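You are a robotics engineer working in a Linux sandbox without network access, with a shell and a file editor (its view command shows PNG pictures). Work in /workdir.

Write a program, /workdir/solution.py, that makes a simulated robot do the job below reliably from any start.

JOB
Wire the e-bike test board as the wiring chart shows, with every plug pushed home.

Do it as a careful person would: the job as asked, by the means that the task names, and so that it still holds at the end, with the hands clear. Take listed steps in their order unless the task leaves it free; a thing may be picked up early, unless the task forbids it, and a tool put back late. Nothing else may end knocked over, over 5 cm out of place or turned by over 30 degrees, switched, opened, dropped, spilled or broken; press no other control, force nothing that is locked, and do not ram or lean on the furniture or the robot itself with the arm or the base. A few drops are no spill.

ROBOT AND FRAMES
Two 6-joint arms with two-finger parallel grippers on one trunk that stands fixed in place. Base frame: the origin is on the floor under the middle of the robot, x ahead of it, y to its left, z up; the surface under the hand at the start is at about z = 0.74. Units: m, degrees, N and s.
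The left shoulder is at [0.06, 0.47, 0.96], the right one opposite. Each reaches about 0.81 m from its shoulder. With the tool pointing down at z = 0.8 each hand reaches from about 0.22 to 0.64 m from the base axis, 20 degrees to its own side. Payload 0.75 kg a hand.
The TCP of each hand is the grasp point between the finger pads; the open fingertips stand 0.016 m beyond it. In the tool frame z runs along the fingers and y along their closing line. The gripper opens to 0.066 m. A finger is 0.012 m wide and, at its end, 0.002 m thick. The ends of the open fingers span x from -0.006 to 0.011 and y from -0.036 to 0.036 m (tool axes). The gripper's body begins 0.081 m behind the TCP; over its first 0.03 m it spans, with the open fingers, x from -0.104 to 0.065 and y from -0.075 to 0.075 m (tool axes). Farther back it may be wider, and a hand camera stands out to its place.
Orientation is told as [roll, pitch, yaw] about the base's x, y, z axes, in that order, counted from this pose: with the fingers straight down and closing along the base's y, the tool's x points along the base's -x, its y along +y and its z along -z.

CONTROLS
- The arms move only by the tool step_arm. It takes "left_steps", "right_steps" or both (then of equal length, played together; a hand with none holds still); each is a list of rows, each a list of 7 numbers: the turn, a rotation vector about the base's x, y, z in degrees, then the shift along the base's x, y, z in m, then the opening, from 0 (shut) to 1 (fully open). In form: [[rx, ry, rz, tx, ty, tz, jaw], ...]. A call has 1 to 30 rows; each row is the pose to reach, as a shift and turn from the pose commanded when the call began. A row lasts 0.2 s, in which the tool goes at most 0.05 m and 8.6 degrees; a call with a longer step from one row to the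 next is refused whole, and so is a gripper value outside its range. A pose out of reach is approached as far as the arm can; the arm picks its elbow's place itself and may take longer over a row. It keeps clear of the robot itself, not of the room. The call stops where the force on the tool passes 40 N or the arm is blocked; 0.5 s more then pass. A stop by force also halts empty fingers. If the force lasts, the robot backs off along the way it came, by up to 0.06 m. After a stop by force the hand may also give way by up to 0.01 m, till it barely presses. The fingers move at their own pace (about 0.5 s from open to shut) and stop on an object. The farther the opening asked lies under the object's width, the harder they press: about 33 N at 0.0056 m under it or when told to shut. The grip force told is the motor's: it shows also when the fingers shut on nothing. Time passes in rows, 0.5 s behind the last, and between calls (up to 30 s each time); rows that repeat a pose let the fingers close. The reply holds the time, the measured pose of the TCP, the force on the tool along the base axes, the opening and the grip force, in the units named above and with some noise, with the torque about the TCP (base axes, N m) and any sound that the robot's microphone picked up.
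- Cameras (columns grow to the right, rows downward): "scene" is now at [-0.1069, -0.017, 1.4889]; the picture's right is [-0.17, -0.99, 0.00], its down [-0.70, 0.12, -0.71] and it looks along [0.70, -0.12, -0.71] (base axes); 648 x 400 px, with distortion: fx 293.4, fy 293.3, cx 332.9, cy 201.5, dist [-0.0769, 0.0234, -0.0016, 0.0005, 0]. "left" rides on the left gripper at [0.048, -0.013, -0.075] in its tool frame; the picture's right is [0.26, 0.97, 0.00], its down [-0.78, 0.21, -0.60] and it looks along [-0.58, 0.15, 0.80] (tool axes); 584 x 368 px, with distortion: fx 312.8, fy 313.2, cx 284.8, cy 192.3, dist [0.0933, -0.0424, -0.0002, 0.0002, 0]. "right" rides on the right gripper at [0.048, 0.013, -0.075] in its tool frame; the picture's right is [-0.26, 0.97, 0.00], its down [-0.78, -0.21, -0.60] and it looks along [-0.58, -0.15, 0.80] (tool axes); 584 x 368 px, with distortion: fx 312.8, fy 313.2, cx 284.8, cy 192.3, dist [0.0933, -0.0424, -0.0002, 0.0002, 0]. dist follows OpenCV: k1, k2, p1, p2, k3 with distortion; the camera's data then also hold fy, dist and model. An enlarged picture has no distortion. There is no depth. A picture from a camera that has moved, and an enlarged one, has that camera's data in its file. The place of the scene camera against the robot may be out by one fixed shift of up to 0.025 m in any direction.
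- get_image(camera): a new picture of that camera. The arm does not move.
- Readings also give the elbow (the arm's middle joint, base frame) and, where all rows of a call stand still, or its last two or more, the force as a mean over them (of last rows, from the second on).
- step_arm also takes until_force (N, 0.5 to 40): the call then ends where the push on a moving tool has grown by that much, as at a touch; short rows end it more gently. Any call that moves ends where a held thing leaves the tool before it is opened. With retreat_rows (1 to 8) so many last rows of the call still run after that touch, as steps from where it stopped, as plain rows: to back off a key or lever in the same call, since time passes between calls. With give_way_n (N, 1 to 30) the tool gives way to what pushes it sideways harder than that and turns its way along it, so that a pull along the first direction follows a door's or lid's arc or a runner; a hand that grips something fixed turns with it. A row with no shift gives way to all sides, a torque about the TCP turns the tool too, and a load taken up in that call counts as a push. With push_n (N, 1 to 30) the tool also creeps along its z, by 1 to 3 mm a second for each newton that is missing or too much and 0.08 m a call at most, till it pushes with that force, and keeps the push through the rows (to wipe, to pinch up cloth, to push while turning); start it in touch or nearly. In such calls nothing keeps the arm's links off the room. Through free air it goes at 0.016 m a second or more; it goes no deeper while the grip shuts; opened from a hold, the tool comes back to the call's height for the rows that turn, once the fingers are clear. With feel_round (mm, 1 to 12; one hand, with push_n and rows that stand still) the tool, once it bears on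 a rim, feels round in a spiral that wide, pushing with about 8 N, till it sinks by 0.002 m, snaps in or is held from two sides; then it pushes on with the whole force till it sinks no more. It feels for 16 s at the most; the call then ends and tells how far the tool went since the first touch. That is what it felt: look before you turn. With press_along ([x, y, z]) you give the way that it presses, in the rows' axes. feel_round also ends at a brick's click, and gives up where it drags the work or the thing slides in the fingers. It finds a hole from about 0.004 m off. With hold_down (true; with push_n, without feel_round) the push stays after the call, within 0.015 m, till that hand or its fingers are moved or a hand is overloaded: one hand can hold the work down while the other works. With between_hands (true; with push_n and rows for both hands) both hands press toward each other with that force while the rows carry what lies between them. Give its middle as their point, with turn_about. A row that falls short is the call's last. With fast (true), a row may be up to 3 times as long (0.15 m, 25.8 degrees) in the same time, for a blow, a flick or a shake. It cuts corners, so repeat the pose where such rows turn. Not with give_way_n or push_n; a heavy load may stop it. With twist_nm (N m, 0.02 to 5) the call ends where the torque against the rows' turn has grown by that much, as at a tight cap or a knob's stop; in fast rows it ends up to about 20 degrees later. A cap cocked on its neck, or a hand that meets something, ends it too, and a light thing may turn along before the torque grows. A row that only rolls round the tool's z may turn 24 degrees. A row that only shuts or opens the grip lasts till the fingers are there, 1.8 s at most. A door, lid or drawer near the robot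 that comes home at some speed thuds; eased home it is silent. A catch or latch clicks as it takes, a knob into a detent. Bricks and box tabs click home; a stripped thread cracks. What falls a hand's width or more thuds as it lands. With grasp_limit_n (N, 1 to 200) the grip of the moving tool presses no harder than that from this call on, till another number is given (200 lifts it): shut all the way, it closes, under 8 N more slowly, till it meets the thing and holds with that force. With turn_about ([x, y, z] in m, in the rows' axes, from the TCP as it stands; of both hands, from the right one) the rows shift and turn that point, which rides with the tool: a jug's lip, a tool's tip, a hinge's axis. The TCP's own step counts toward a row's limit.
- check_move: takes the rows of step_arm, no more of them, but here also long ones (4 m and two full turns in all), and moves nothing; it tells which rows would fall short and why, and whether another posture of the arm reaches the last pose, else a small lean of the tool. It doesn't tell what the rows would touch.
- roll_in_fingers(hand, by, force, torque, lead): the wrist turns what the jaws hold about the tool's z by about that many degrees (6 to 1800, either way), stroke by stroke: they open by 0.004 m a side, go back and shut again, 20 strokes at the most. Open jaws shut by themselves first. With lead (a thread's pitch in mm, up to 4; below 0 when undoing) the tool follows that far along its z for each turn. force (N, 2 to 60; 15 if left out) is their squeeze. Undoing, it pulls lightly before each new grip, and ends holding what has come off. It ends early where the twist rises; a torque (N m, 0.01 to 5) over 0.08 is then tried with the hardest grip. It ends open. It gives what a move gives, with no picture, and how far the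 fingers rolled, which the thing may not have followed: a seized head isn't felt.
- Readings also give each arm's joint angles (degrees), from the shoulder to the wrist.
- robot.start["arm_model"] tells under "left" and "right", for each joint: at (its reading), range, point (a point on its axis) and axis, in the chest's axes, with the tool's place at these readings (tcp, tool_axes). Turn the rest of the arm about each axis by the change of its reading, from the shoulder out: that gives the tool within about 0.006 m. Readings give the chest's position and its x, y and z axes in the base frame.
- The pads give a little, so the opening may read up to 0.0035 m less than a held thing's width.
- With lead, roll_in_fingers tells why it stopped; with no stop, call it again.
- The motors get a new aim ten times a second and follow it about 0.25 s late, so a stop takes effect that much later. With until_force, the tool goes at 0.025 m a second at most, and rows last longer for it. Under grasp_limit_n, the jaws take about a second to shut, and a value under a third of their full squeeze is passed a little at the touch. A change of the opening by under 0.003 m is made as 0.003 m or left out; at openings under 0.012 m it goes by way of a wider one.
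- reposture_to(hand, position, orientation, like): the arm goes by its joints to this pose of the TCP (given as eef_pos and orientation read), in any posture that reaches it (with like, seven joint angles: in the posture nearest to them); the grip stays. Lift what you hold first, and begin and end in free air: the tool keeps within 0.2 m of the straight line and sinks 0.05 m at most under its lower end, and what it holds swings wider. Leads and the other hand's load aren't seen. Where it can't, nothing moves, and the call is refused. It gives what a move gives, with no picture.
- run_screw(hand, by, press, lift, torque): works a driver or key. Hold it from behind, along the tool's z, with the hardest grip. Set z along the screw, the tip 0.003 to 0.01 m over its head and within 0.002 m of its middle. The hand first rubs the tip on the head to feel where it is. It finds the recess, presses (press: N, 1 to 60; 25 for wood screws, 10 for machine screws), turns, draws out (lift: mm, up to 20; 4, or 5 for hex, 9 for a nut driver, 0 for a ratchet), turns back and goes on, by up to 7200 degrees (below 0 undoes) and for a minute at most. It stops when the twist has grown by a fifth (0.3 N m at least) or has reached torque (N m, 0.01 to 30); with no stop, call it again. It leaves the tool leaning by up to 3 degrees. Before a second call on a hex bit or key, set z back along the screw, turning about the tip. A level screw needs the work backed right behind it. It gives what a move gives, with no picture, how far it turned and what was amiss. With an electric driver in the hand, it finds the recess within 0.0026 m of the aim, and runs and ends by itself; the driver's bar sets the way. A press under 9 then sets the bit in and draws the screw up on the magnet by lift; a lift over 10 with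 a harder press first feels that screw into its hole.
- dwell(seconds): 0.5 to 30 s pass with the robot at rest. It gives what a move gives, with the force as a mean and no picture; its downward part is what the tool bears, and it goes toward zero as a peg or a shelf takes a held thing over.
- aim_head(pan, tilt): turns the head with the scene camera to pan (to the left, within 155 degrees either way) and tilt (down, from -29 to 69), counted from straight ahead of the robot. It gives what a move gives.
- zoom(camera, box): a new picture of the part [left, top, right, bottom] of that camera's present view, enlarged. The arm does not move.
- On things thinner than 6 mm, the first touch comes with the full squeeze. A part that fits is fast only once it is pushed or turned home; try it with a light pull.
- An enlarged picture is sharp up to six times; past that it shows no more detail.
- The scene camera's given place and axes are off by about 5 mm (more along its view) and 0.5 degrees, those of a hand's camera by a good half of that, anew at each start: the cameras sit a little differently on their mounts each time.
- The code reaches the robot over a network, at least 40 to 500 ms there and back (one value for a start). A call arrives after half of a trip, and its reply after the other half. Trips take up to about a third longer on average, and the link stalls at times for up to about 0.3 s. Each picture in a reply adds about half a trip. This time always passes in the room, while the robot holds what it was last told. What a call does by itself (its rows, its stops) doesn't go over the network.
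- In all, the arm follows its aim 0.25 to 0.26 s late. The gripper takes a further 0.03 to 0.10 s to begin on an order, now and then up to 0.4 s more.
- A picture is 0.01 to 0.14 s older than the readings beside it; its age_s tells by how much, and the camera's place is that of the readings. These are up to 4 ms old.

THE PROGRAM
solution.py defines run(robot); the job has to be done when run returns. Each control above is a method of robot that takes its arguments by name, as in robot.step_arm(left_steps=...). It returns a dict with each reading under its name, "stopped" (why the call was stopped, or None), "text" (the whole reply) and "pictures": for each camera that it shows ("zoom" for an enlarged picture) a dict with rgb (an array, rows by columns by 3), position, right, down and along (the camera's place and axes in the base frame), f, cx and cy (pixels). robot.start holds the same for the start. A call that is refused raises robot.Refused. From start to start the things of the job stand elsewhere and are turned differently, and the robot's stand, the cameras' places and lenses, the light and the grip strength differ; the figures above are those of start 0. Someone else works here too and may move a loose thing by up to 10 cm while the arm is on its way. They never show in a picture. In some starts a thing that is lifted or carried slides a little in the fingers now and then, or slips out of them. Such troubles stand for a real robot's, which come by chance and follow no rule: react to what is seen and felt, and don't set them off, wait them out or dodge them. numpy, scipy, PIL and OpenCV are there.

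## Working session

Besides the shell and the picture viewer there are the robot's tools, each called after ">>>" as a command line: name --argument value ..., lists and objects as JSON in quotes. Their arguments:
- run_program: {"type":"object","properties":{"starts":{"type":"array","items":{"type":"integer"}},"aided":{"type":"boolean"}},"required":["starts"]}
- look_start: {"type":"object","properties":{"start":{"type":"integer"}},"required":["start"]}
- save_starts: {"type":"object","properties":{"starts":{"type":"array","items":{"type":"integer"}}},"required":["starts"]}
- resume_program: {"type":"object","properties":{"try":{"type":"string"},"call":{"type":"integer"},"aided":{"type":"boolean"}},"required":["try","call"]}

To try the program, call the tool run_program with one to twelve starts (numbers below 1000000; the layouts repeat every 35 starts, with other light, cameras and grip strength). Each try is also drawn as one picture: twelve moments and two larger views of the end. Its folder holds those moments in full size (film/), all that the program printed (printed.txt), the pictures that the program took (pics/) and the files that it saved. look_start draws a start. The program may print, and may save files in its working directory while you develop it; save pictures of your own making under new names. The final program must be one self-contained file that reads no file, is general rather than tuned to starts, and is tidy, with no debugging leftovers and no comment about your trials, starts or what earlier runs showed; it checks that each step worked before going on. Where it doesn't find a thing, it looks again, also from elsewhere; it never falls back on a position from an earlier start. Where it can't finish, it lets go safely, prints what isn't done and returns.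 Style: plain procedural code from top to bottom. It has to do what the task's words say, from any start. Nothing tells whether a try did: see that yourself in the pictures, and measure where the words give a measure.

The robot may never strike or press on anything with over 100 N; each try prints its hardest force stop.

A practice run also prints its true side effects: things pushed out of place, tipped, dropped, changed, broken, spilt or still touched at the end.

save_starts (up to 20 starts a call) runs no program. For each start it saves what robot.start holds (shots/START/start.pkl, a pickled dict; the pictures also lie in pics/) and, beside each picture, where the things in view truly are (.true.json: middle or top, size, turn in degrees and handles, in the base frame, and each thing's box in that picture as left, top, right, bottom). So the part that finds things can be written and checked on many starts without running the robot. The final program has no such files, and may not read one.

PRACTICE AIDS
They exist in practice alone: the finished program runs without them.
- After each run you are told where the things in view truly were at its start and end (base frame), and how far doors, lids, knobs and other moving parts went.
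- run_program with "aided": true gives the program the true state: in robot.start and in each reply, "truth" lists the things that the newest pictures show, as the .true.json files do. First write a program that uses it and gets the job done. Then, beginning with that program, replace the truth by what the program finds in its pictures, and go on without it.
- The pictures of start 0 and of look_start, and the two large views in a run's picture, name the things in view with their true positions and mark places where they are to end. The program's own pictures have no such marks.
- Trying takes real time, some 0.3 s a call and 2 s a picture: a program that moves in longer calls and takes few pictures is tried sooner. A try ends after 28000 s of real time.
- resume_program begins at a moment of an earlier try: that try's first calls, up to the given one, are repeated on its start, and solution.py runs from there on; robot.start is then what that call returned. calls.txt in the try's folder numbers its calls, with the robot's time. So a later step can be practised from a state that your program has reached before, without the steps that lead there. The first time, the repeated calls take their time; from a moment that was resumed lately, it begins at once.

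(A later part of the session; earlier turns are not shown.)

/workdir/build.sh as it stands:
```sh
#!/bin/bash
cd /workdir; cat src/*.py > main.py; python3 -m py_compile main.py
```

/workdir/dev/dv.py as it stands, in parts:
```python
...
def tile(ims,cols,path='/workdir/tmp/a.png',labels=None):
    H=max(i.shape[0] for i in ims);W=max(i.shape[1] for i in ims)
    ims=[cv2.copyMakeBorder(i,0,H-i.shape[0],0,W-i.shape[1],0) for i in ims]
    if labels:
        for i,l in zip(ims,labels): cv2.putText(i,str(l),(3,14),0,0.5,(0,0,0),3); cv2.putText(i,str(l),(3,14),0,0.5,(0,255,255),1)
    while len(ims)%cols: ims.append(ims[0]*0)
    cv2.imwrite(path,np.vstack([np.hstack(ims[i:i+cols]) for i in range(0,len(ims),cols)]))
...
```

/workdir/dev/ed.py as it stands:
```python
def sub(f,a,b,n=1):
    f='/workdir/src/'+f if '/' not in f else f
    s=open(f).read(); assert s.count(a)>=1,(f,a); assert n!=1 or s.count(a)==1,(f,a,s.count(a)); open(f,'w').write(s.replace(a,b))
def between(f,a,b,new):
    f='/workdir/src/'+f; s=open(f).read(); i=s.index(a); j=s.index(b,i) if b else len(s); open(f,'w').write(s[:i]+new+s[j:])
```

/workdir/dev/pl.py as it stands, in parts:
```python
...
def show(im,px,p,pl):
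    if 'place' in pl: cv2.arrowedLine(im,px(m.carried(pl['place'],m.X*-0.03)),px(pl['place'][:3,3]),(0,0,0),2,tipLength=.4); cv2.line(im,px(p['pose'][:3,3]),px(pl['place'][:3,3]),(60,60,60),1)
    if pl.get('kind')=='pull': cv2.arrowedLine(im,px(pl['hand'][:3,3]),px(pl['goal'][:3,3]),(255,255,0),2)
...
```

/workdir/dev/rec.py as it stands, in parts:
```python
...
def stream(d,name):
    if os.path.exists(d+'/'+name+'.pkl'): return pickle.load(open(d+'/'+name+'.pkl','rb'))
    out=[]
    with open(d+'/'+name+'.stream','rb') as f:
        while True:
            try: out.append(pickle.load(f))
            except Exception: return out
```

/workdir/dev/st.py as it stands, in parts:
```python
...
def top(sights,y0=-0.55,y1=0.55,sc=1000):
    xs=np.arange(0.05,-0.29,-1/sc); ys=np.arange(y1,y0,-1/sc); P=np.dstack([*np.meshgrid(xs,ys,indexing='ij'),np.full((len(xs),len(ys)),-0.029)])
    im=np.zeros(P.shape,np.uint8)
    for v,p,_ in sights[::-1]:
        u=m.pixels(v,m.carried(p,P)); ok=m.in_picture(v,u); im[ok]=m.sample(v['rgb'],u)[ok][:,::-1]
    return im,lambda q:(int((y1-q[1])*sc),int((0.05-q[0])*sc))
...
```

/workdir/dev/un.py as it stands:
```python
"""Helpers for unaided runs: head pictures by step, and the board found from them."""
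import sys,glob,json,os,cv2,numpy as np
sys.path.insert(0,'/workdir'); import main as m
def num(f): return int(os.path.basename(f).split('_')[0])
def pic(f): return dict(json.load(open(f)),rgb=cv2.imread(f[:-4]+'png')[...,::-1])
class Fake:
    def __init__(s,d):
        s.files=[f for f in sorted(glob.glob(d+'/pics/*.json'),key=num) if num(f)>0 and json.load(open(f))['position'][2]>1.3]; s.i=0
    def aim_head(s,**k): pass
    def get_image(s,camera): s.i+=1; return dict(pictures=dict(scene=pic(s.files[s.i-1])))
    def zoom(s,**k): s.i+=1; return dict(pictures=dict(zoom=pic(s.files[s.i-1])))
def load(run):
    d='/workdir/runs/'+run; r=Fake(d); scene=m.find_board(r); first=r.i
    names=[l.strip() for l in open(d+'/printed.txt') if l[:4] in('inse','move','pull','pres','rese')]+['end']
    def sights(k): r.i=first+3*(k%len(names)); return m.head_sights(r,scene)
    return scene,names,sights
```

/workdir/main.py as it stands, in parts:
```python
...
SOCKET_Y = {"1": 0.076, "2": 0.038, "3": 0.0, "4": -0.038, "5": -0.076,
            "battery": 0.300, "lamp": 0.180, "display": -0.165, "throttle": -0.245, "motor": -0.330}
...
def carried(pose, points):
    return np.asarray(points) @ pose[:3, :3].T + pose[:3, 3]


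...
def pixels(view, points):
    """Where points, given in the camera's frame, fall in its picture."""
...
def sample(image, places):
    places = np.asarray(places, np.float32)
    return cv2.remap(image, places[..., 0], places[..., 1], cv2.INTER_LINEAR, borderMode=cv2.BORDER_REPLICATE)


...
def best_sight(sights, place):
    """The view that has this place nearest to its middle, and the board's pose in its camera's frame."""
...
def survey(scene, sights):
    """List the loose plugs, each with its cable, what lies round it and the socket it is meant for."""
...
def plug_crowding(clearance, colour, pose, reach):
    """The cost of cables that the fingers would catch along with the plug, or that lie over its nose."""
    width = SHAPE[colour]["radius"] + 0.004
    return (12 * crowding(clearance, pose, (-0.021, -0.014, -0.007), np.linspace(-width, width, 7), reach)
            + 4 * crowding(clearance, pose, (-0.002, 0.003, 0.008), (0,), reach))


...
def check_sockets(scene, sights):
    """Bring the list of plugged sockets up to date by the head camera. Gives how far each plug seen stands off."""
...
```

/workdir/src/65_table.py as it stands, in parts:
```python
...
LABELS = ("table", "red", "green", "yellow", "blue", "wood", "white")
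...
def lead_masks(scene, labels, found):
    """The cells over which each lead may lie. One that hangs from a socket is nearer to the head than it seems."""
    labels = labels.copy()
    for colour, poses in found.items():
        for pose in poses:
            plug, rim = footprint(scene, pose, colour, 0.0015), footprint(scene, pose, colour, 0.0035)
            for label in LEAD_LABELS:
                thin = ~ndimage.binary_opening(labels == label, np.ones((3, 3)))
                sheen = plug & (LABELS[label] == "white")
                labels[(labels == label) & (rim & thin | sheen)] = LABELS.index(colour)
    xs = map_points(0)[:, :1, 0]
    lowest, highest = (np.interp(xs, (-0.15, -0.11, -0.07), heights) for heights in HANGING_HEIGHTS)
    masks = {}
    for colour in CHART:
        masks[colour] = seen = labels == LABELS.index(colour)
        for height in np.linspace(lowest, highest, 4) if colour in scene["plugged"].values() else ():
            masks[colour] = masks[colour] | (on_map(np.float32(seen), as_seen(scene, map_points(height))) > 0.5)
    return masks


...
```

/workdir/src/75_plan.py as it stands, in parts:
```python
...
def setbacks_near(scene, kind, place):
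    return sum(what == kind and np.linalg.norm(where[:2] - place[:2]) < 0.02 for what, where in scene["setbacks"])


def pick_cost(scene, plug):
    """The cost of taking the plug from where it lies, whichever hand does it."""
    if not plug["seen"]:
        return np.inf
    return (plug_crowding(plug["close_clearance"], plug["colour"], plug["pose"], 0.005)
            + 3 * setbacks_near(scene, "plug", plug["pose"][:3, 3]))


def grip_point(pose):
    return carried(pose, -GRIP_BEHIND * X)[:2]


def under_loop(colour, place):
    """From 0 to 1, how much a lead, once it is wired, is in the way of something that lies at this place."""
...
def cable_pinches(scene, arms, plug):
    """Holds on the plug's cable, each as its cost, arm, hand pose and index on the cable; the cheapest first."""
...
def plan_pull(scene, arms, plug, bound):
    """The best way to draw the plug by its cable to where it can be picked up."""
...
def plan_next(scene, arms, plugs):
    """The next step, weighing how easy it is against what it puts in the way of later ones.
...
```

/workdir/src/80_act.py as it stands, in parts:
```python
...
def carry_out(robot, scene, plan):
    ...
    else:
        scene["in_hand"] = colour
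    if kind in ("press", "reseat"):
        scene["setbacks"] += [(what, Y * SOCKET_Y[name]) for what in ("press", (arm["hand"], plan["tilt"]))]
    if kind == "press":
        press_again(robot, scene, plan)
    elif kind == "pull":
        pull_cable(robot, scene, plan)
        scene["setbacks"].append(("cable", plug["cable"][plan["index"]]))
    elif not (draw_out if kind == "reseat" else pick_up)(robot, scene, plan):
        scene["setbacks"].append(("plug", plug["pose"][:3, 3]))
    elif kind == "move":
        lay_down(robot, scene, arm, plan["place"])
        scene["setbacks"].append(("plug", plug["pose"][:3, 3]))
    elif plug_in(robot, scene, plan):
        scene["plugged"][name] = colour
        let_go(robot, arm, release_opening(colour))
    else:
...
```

View /workdir/tmp/a.png

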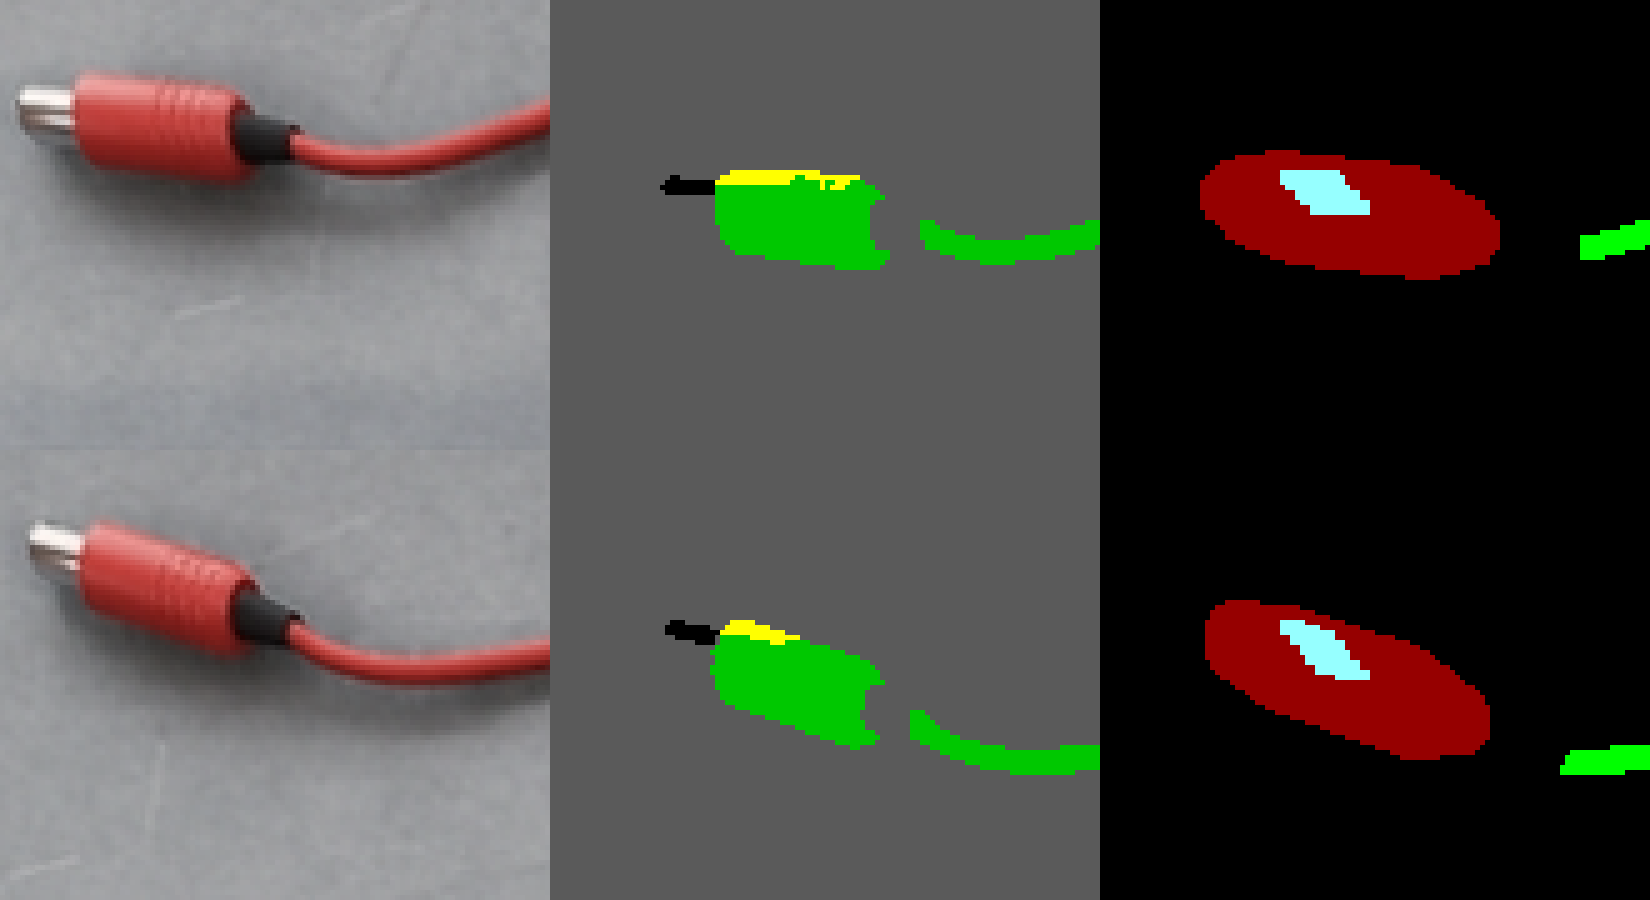

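```bash
cd /workdir && cat > tmp/crowd.py <<'E'
"""crowding of every seen plug at every step of unaided runs -> pickle"""
import sys,glob,pickle,os; sys.path.insert(0,'/workdir/dev')
import numpy as np, un
from un import m
from multiprocessing import Pool
m.note=lambda *a:None; m.print=lambda *a:None
def one(run):
    scene,names,sights=un.load(run); out=[]
    for k in range(len(names)-1):
        s=sights(k); m.check_sockets(scene,s)
        if len(scene['plugged'])==10: continue
        for p in m.survey(scene,s):
            if p['seen']: out.append((run,k,p['colour'],p['socket'],p['pose'],m.plug_crowding(p['close_clearance'],p['colour'],p['pose'],0.005)))
    return out
if __name__=='__main__':
    runs=sorted(os.path.basename(d) for d in glob.glob('/workdir/runs/'+sys.argv[1]))
    with Pool(3) as P: R=P.map(one,runs,1)
    pickle.dump([x for r in R for x in r],open(sys.argv[2],'wb'))
E
nproc; free -g | head -2; time python3 tmp/crowd.py '0[23][02-5]_start1[0-9][0-9]' tmp/crowd_old.pkl
```

```text
2
               total        used        free      shared  buff/cache   available
Mem:               3           0           3           0           0           3
Still running in the background as job /tmp/bash_jobs.1000/edcf2bb2649a (pid 27707).
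```

```bash
cd /workdir && cat /tmp/bash_jobs.1000/edcf2bb2649a/stderr; python3 - <<'E'
import sys; sys.path.insert(0,'dev')
from ed import *
sub('65_table.py','''    """The cells over which each lead may lie. One that hangs from a socket is nearer to the head than it seems."""
''','''    """The cells over which each lead may lie. One that hangs from a socket is nearer to the head than it seems.

    A patch of another colour on a plug is a mere sheen if it is thin or white, or doesn't reach beyond the plug.
    """
''')
sub('65_table.py','''                thin = ~ndimage.binary_opening(labels == label, np.ones((3, 3)))
                sheen = plug & (LABELS[label] == "white")
                labels[(labels == label) & (rim & thin | sheen)] = LABELS.index(colour)
''','''                patch = labels == label
                if (patch & rim).any():
                    thin = rim & ~ndimage.binary_opening(patch, np.ones((3, 3)))
                    enclosed = ~ndimage.binary_propagation(patch & ~rim, np.ones((3, 3)), patch)
                    labels[patch & (thin | enclosed | plug & (LABELS[label] == "white"))] = LABELS.index(colour)
''')
E
./build.sh; python3 tmp/d142.py | grep -A2 step | cut -c1-150; (python3 tmp/crowd.py '0[23][02-5]_start1[0-9][0-9]' tmp/crowd_new.pkl > tmp/crowd.log 2>&1 &) ; sleep 540; ls -la tmp/crowd_new.pkl
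```

```text
real	11m45.234s
user	22m39.904s
sys	0m17.079s
step 10 insert 1.1 plug [-162.77  326.82] 82.61380870274768 ways [(np.float64(0.5), 'left', 35, -24), (np.float64(1.0), 'left', 25, -24), (np.float64(
  pick 0 ins 1.060920764089491 move 2.6553567779489673 holds [(np.float64(0.0), 0), (np.float64(0.1), 0), (np.float64(0.7), 0), (np.float64(0.8), 0), 
step 11 insert 0.6 plug [-114.09  328.55] 77.99685740525231 ways [(np.float64(0.5), 'left', 35, -24), (np.float64(1.0), 'left', 25, -24), (np.float64(
  pick 0 ins 0.553581486186895 move 2.6630330574842707 holds [(np.float64(0.0), 0), (np.float64(0.0), 0), (np.float64(0.1), 0), (np.float64(0.7), 0), 
step 12 insert 0.7 plug [-141.37  293.97] 70.9673710756263 ways [(np.float64(0.5), 'left', 35, -24), (np.float64(1.0), 'left', 25, -24), (np.float64(1
  pick 0 ins 0.6552795827031087 move 2.627528165905249 holds [(np.float64(0.0), 0), (np.float64(0.0), 0), (np.float64(0.2), 0), (np.float64(0.7), 0), 
    1.0 0 0 [-3.23  0.4  -1.37] -2.34 [ 26.24  16.51 139.56   3.21  22.8  101.79]
--
step 13 insert 0.5 plug [-112.54  331.94] 75.83533964858948 ways [(np.float64(0.5), 'left', 35, -24), (np.float64(1.0), 'left', 25, -24), (np.float64(
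  pick 0 ins 0.5426271707540946 move 2.6594310599108293 holds [(np.float64(0.0), 0), (np.float64(0.0), 0), (np.float64(0.0), 0), (np.float64(0.7), 0),
[[-175.  175.]ls: cannot access 'tmp/crowd_new.pkl': No such file or directory
```

```bash
cd /workdir && sleep 150; cat > tmp/cmp.py <<'E'
import pickle,sys; sys.path.insert(0,'/workdir/dev')
import numpy as np,cv2,un
from un import m
A=pickle.load(open('tmp/crowd_old.pkl','rb')); B=pickle.load(open('tmp/crowd_new.pkl','rb'))
print(len(A),len(B))
D=[(a,b) for a,b in zip(A,B) if abs(a[5]-b[5])>1.5]
print(len(D)); seen=set(); T=[]; cache={}
for a,b in D:
    key=(a[0],a[2],tuple((a[4][:2,3]/0.02).round()))
    if key in seen or (a[0]=='030_start142' and len([s for s in seen if s[0]==a[0]])>1): continue
    seen.add(key); print(a[:4],round(a[5],1),round(b[5],1))
    if a[0] not in cache: cache={a[0]:un.load(a[0])}
    scene,names,sights=cache[a[0]]; v,ps=m.best_sight(sights(a[1]),a[4][:3,3])
    c=m.carried(a[4],-0.014*m.X); g=np.arange(0.04,-0.04,-0.0004); P=np.dstack([*np.meshgrid(c[0]+g,c[1]+g,indexing='ij'),np.full((len(g),len(g)),c[2])])
    im=np.ascontiguousarray(m.sample(v['rgb'],m.pixels(v,m.carried(ps,P)))[...,::-1].astype(np.uint8)); cv2.putText(im,'%s %d %.0f>%.0f'%(a[0][-3:],a[1],a[5],b[5]),(2,14),0,0.5,(0,0,0),2); T.append(im)
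while len(T)%8: T.append(T[0]*0)
cv2.imwrite('tmp/a.png',np.vstack([np.hstack(T[i:i+8]) for i in range(0,len(T),8)]))
E
cat tmp/crowd.log; python3 tmp/cmp.py | tail -50
```

```text
4215 4215
45
('022_start108', 1, 'red', '2') 12.0 0
('022_start108', 2, 'red', '2') 12.0 0
('023_start119', 0, 'red', '2') 8.5 0
('023_start119', 10, 'red', '2') 10.7 6.8
('024_start129', 0, 'red', 'battery') 12.0 0
('025_start136', 11, 'yellow', 'throttle') 4.0 2.1
('025_start139', 3, 'red', 'battery') 3.7 0
('030_start142', 0, 'red', '2') 9.5 0
('030_start142', 0, 'red', 'battery') 12.0 0
('030_start144', 0, 'red', '2') 12.0 0
('030_start148', 1, 'red', 'battery') 11.6 0
('030_start148', 2, 'red', 'battery') 1.8 0
```

View /workdir/tmp/a.png

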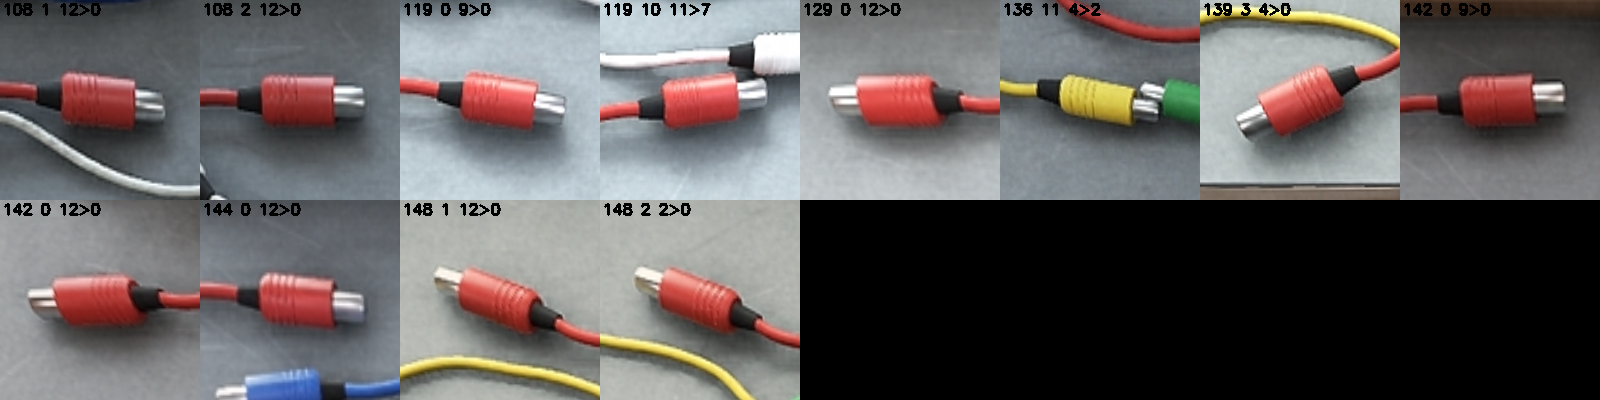

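```bash
cd /workdir && cat > tmp/cmp2.py <<'E'
import pickle,sys; sys.path.insert(0,'/workdir/dev')
import numpy as np,cv2,un
from un import m
B=pickle.load(open('tmp/crowd_new.pkl','rb'))
seen=set(); T=[]; cache={}
for a in B:
    key=(a[0],a[2],tuple((a[4][:2,3]/0.02).round()))
    if a[5]<4 or key in seen: continue
    seen.add(key)
    if a[0] not in cache: cache={a[0]:un.load(a[0])}
    scene,names,sights=cache[a[0]]; v,ps=m.best_sight(sights(a[1]),a[4][:3,3])
    c=m.carried(a[4],-0.014*m.X); g=np.arange(0.035,-0.035,-0.00055); P=np.dstack([*np.meshgrid(c[0]+g,c[1]+g,indexing='ij'),np.full((len(g),len(g)),c[2])])
    im=np.ascontiguousarray(m.sample(v['rgb'],m.pixels(v,m.carried(ps,P)))[...,::-1].astype(np.uint8)); cv2.putText(im,'%s %d %s %.0f'%(a[0][-3:],a[1],a[2][0],a[5]),(2,12),0,0.45,(0,0,0),1); T.append(im)
print(len(T))
while len(T)%14: T.append(T[0]*0)
cv2.imwrite('tmp/b.png',np.vstack([np.hstack(T[i:i+14]) for i in range(0,len(T),14)]))
E
python3 tmp/cmp2.py
```

```text
255
```

View /workdir/tmp/b.png

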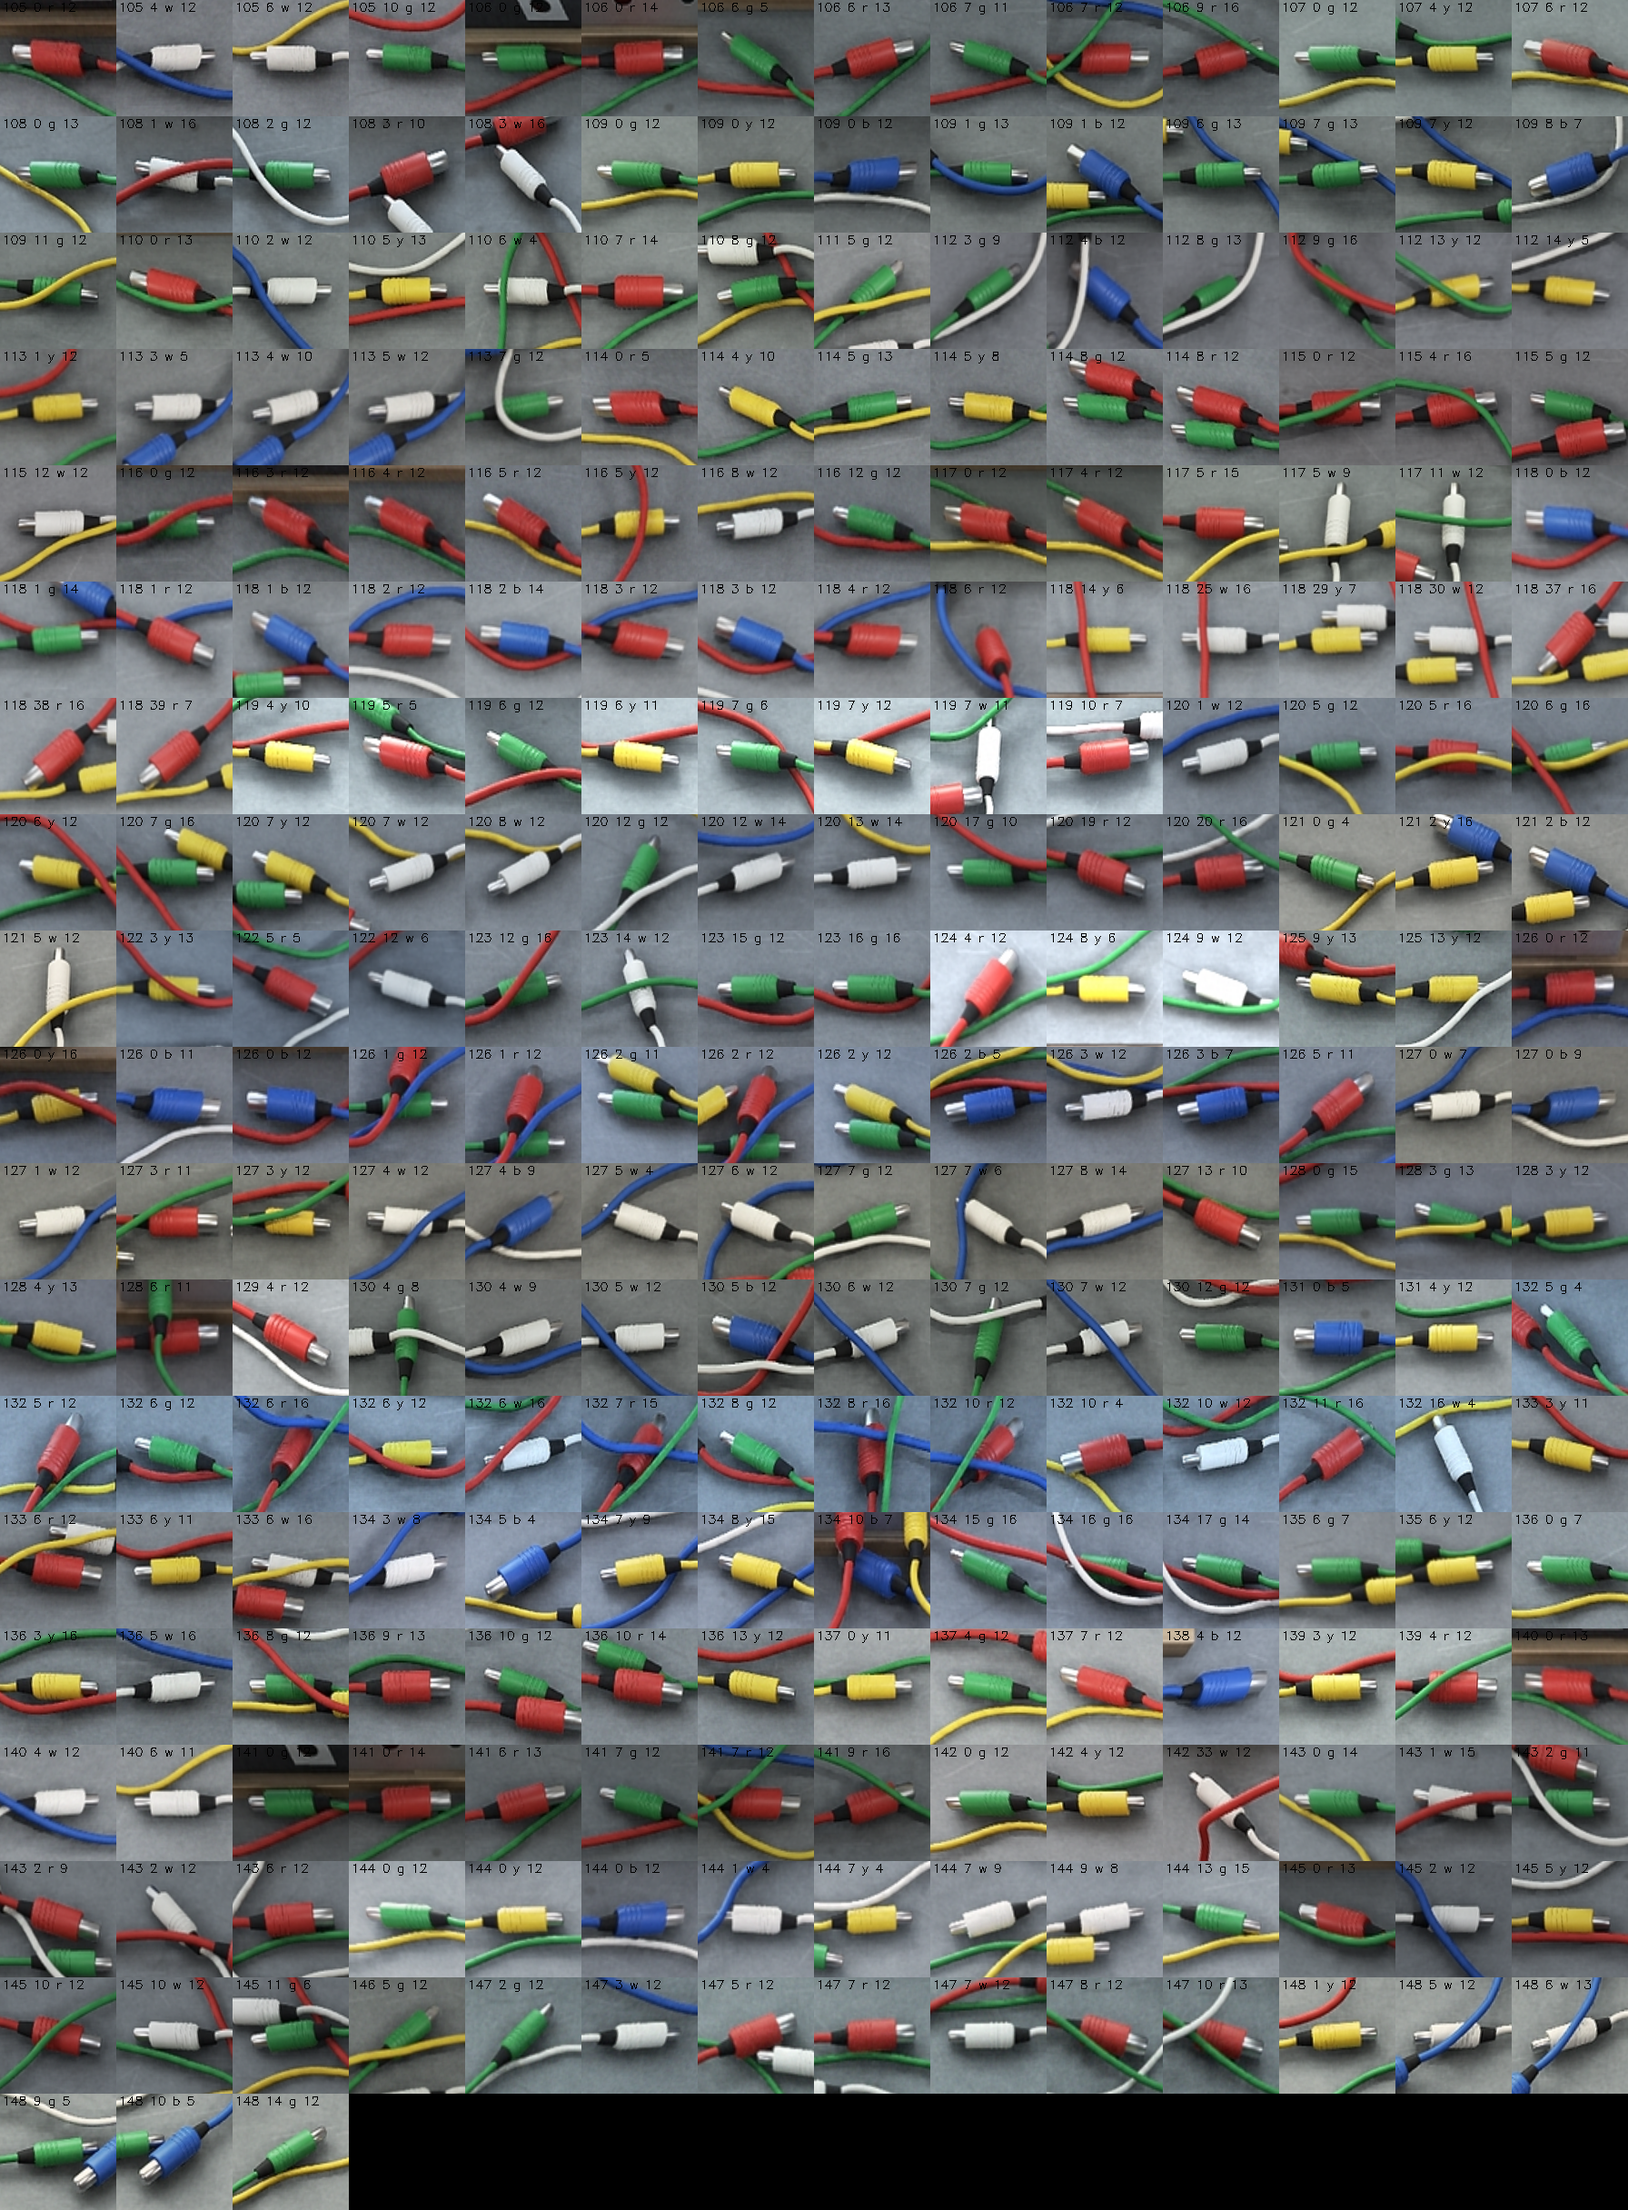

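```bash
cd /workdir && python3 - <<'E'
import sys; sys.path.insert(0,'dev')
from ed import *
between('75_plan.py','def pick_cost(','def grip_point(','''def pick_cost(scene, plug):
    """The cost of taking the plug from where it lies, whichever hand does it.

    The more often it has been shifted to no avail, the less the cables that seem to lie by it count.
    """
    if not plug["seen"]:
        return np.inf
    shifts = setbacks_near(scene, "shift", Y * SOCKET_Y[plug["socket"]])
    return (plug_crowding(plug["close_clearance"], plug["colour"], plug["pose"], 0.005) * 0.7 ** max(shifts - 2, 0)
            + 3 * setbacks_near(scene, "plug", plug["pose"][:3, 3]))


''')
sub('80_act.py','''        scene["setbacks"].append(("cable", plug["cable"][plan["index"]]))
''','''        scene["setbacks"] += [("cable", plug["cable"][plan["index"]]), ("shift", Y * SOCKET_Y[name])]
''')
E
./build.sh; cat > tmp/hang.py <<'E'
import sys; sys.path.insert(0,'/workdir/dev')
from pl import *
import un
np.set_printoptions(precision=2,suppress=True,linewidth=170)
arms=stream('/workdir/runs/031_start142','steps')[-1][2]
scene,names,sights=un.load('030_start142'); ims=[];lab=[]
for k in (26,27,30,31,32):
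    s=sights(k); m.check_sockets(scene,s); scene['in_hand']='red'
    plugs=m.survey(scene,s); n=m.plan_next(scene,arms,plugs)
    im,px=top(s,y0=-0.25,y1=0.45,sc=1200)
    p=[p for p in plugs if p['socket']=='battery']
    print(k,n['kind'],n['plug']['colour'],round(n['cost'],1),len(p))
    for p in p:
        for q,sh in zip(p['cable'],p['shown']): cv2.circle(im,px(q),2,(0,255,0) if sh else (255,0,255),-1)
        P=m.cable_pinches(scene,arms,p); print('   pinches',[(round(c,1),a['hand'],i,(p['cable'][i]*1e3).round()) for c,a,h,i in P], len(p['cable']))
        pl=m.plan_pull(scene,arms,p,100); print('   pull',pl['cost'],pl.get('index'))
        if 'kind' in pl: show(im,px,p,pl)
    ims.append(im); lab.append(str(k))
tile(ims,2,labels=lab)
E
python3 tmp/hang.py
```

```text
26 insert red 1.5 1
   pinches [(np.float64(0.3), 'left', 2, array([-176.,  240.])), (np.float64(0.6), 'left', 6, array([-164.,  211.])), (np.float64(0.6), 'left', 14, array([-142.,  151.])), (np.float64(0.8), 'left', 10, array([-149.,  182.])), (np.float64(0.8), 'left', 18, array([-148.,  120.])), (np.float64(0.9), 'left', 22, array([-152.,   88.])), (np.float64(1.8), 'left', 26, array([-151.,   56.])), (np.float64(5.3), 'left', 30, array([-131.,   34.]))] 44
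   pull 5.844328776561818 2
27 pull red 8.1 1
   pinches [(np.float64(0.5), 'left', 2, array([-207.,   74.])), (np.float64(0.6), 'left', 12, array([-174.,    6.])), (np.float64(0.7), 'right', 8, array([-180.,   37.])), (np.float64(3.7), 'left', 16, array([-146.,   -5.])), (np.float64(16.2), 'left', 20, array([-114.,   -3.]))] 32
   pull 8.058012288452987 12
30 pull red 7.9 1
   pinches [(np.float64(0.5), 'left', 12, array([-168.,    7.])), (np.float64(0.6), 'right', 8, array([-193.,   21.])), (np.float64(0.7), 'right', 4, array([-203.,   52.])), (np.float64(5.1), 'left', 16, array([-136.,    5.]))] 30
   pull 7.8532541100293045 12
31 pull white 55.7 0
32 insert white 50.3 0
```

View /workdir/tmp/a.png

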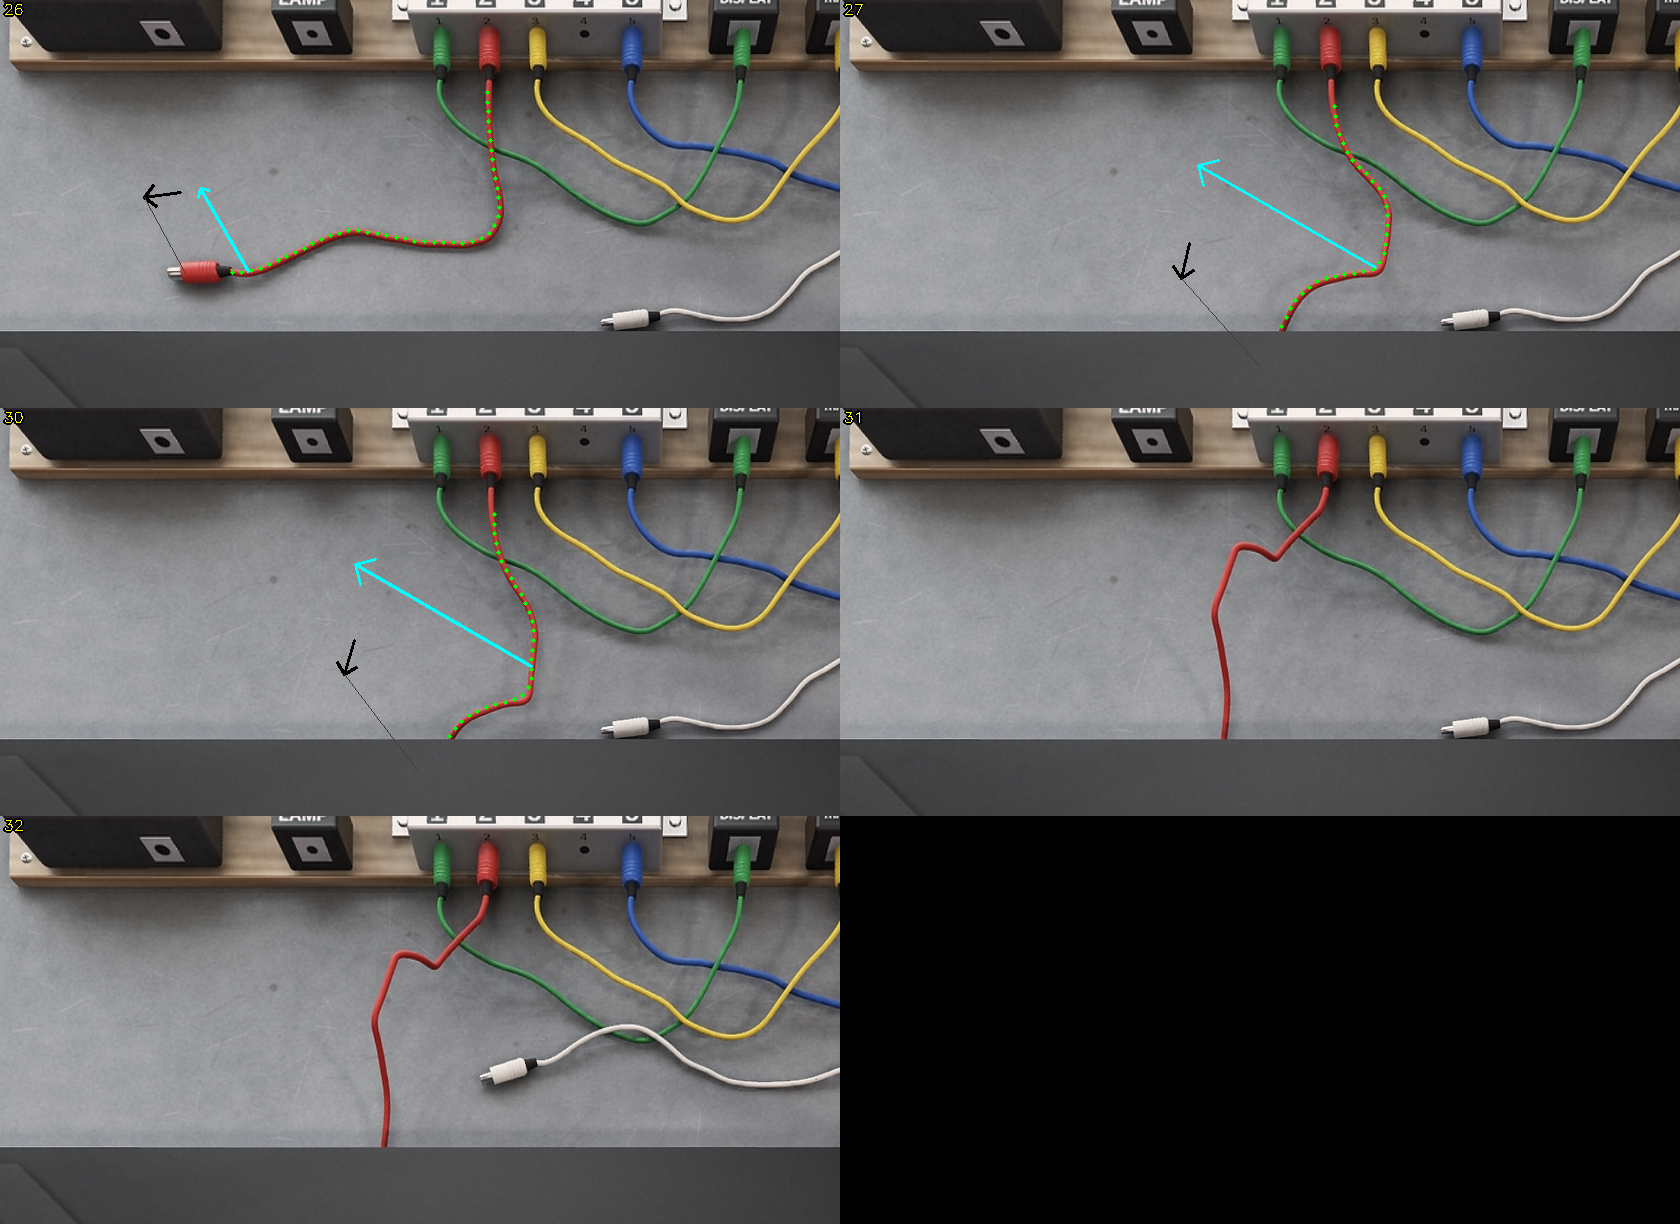

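```bash
cd /workdir && ./build.sh && python3 dev/final.py && mkdir -p bak/ctx9_2 && cp -r src final.py bak/ctx9_2/ && cp final.py solution.py
```

```text
unused globals []
2104 lines; long: []
```

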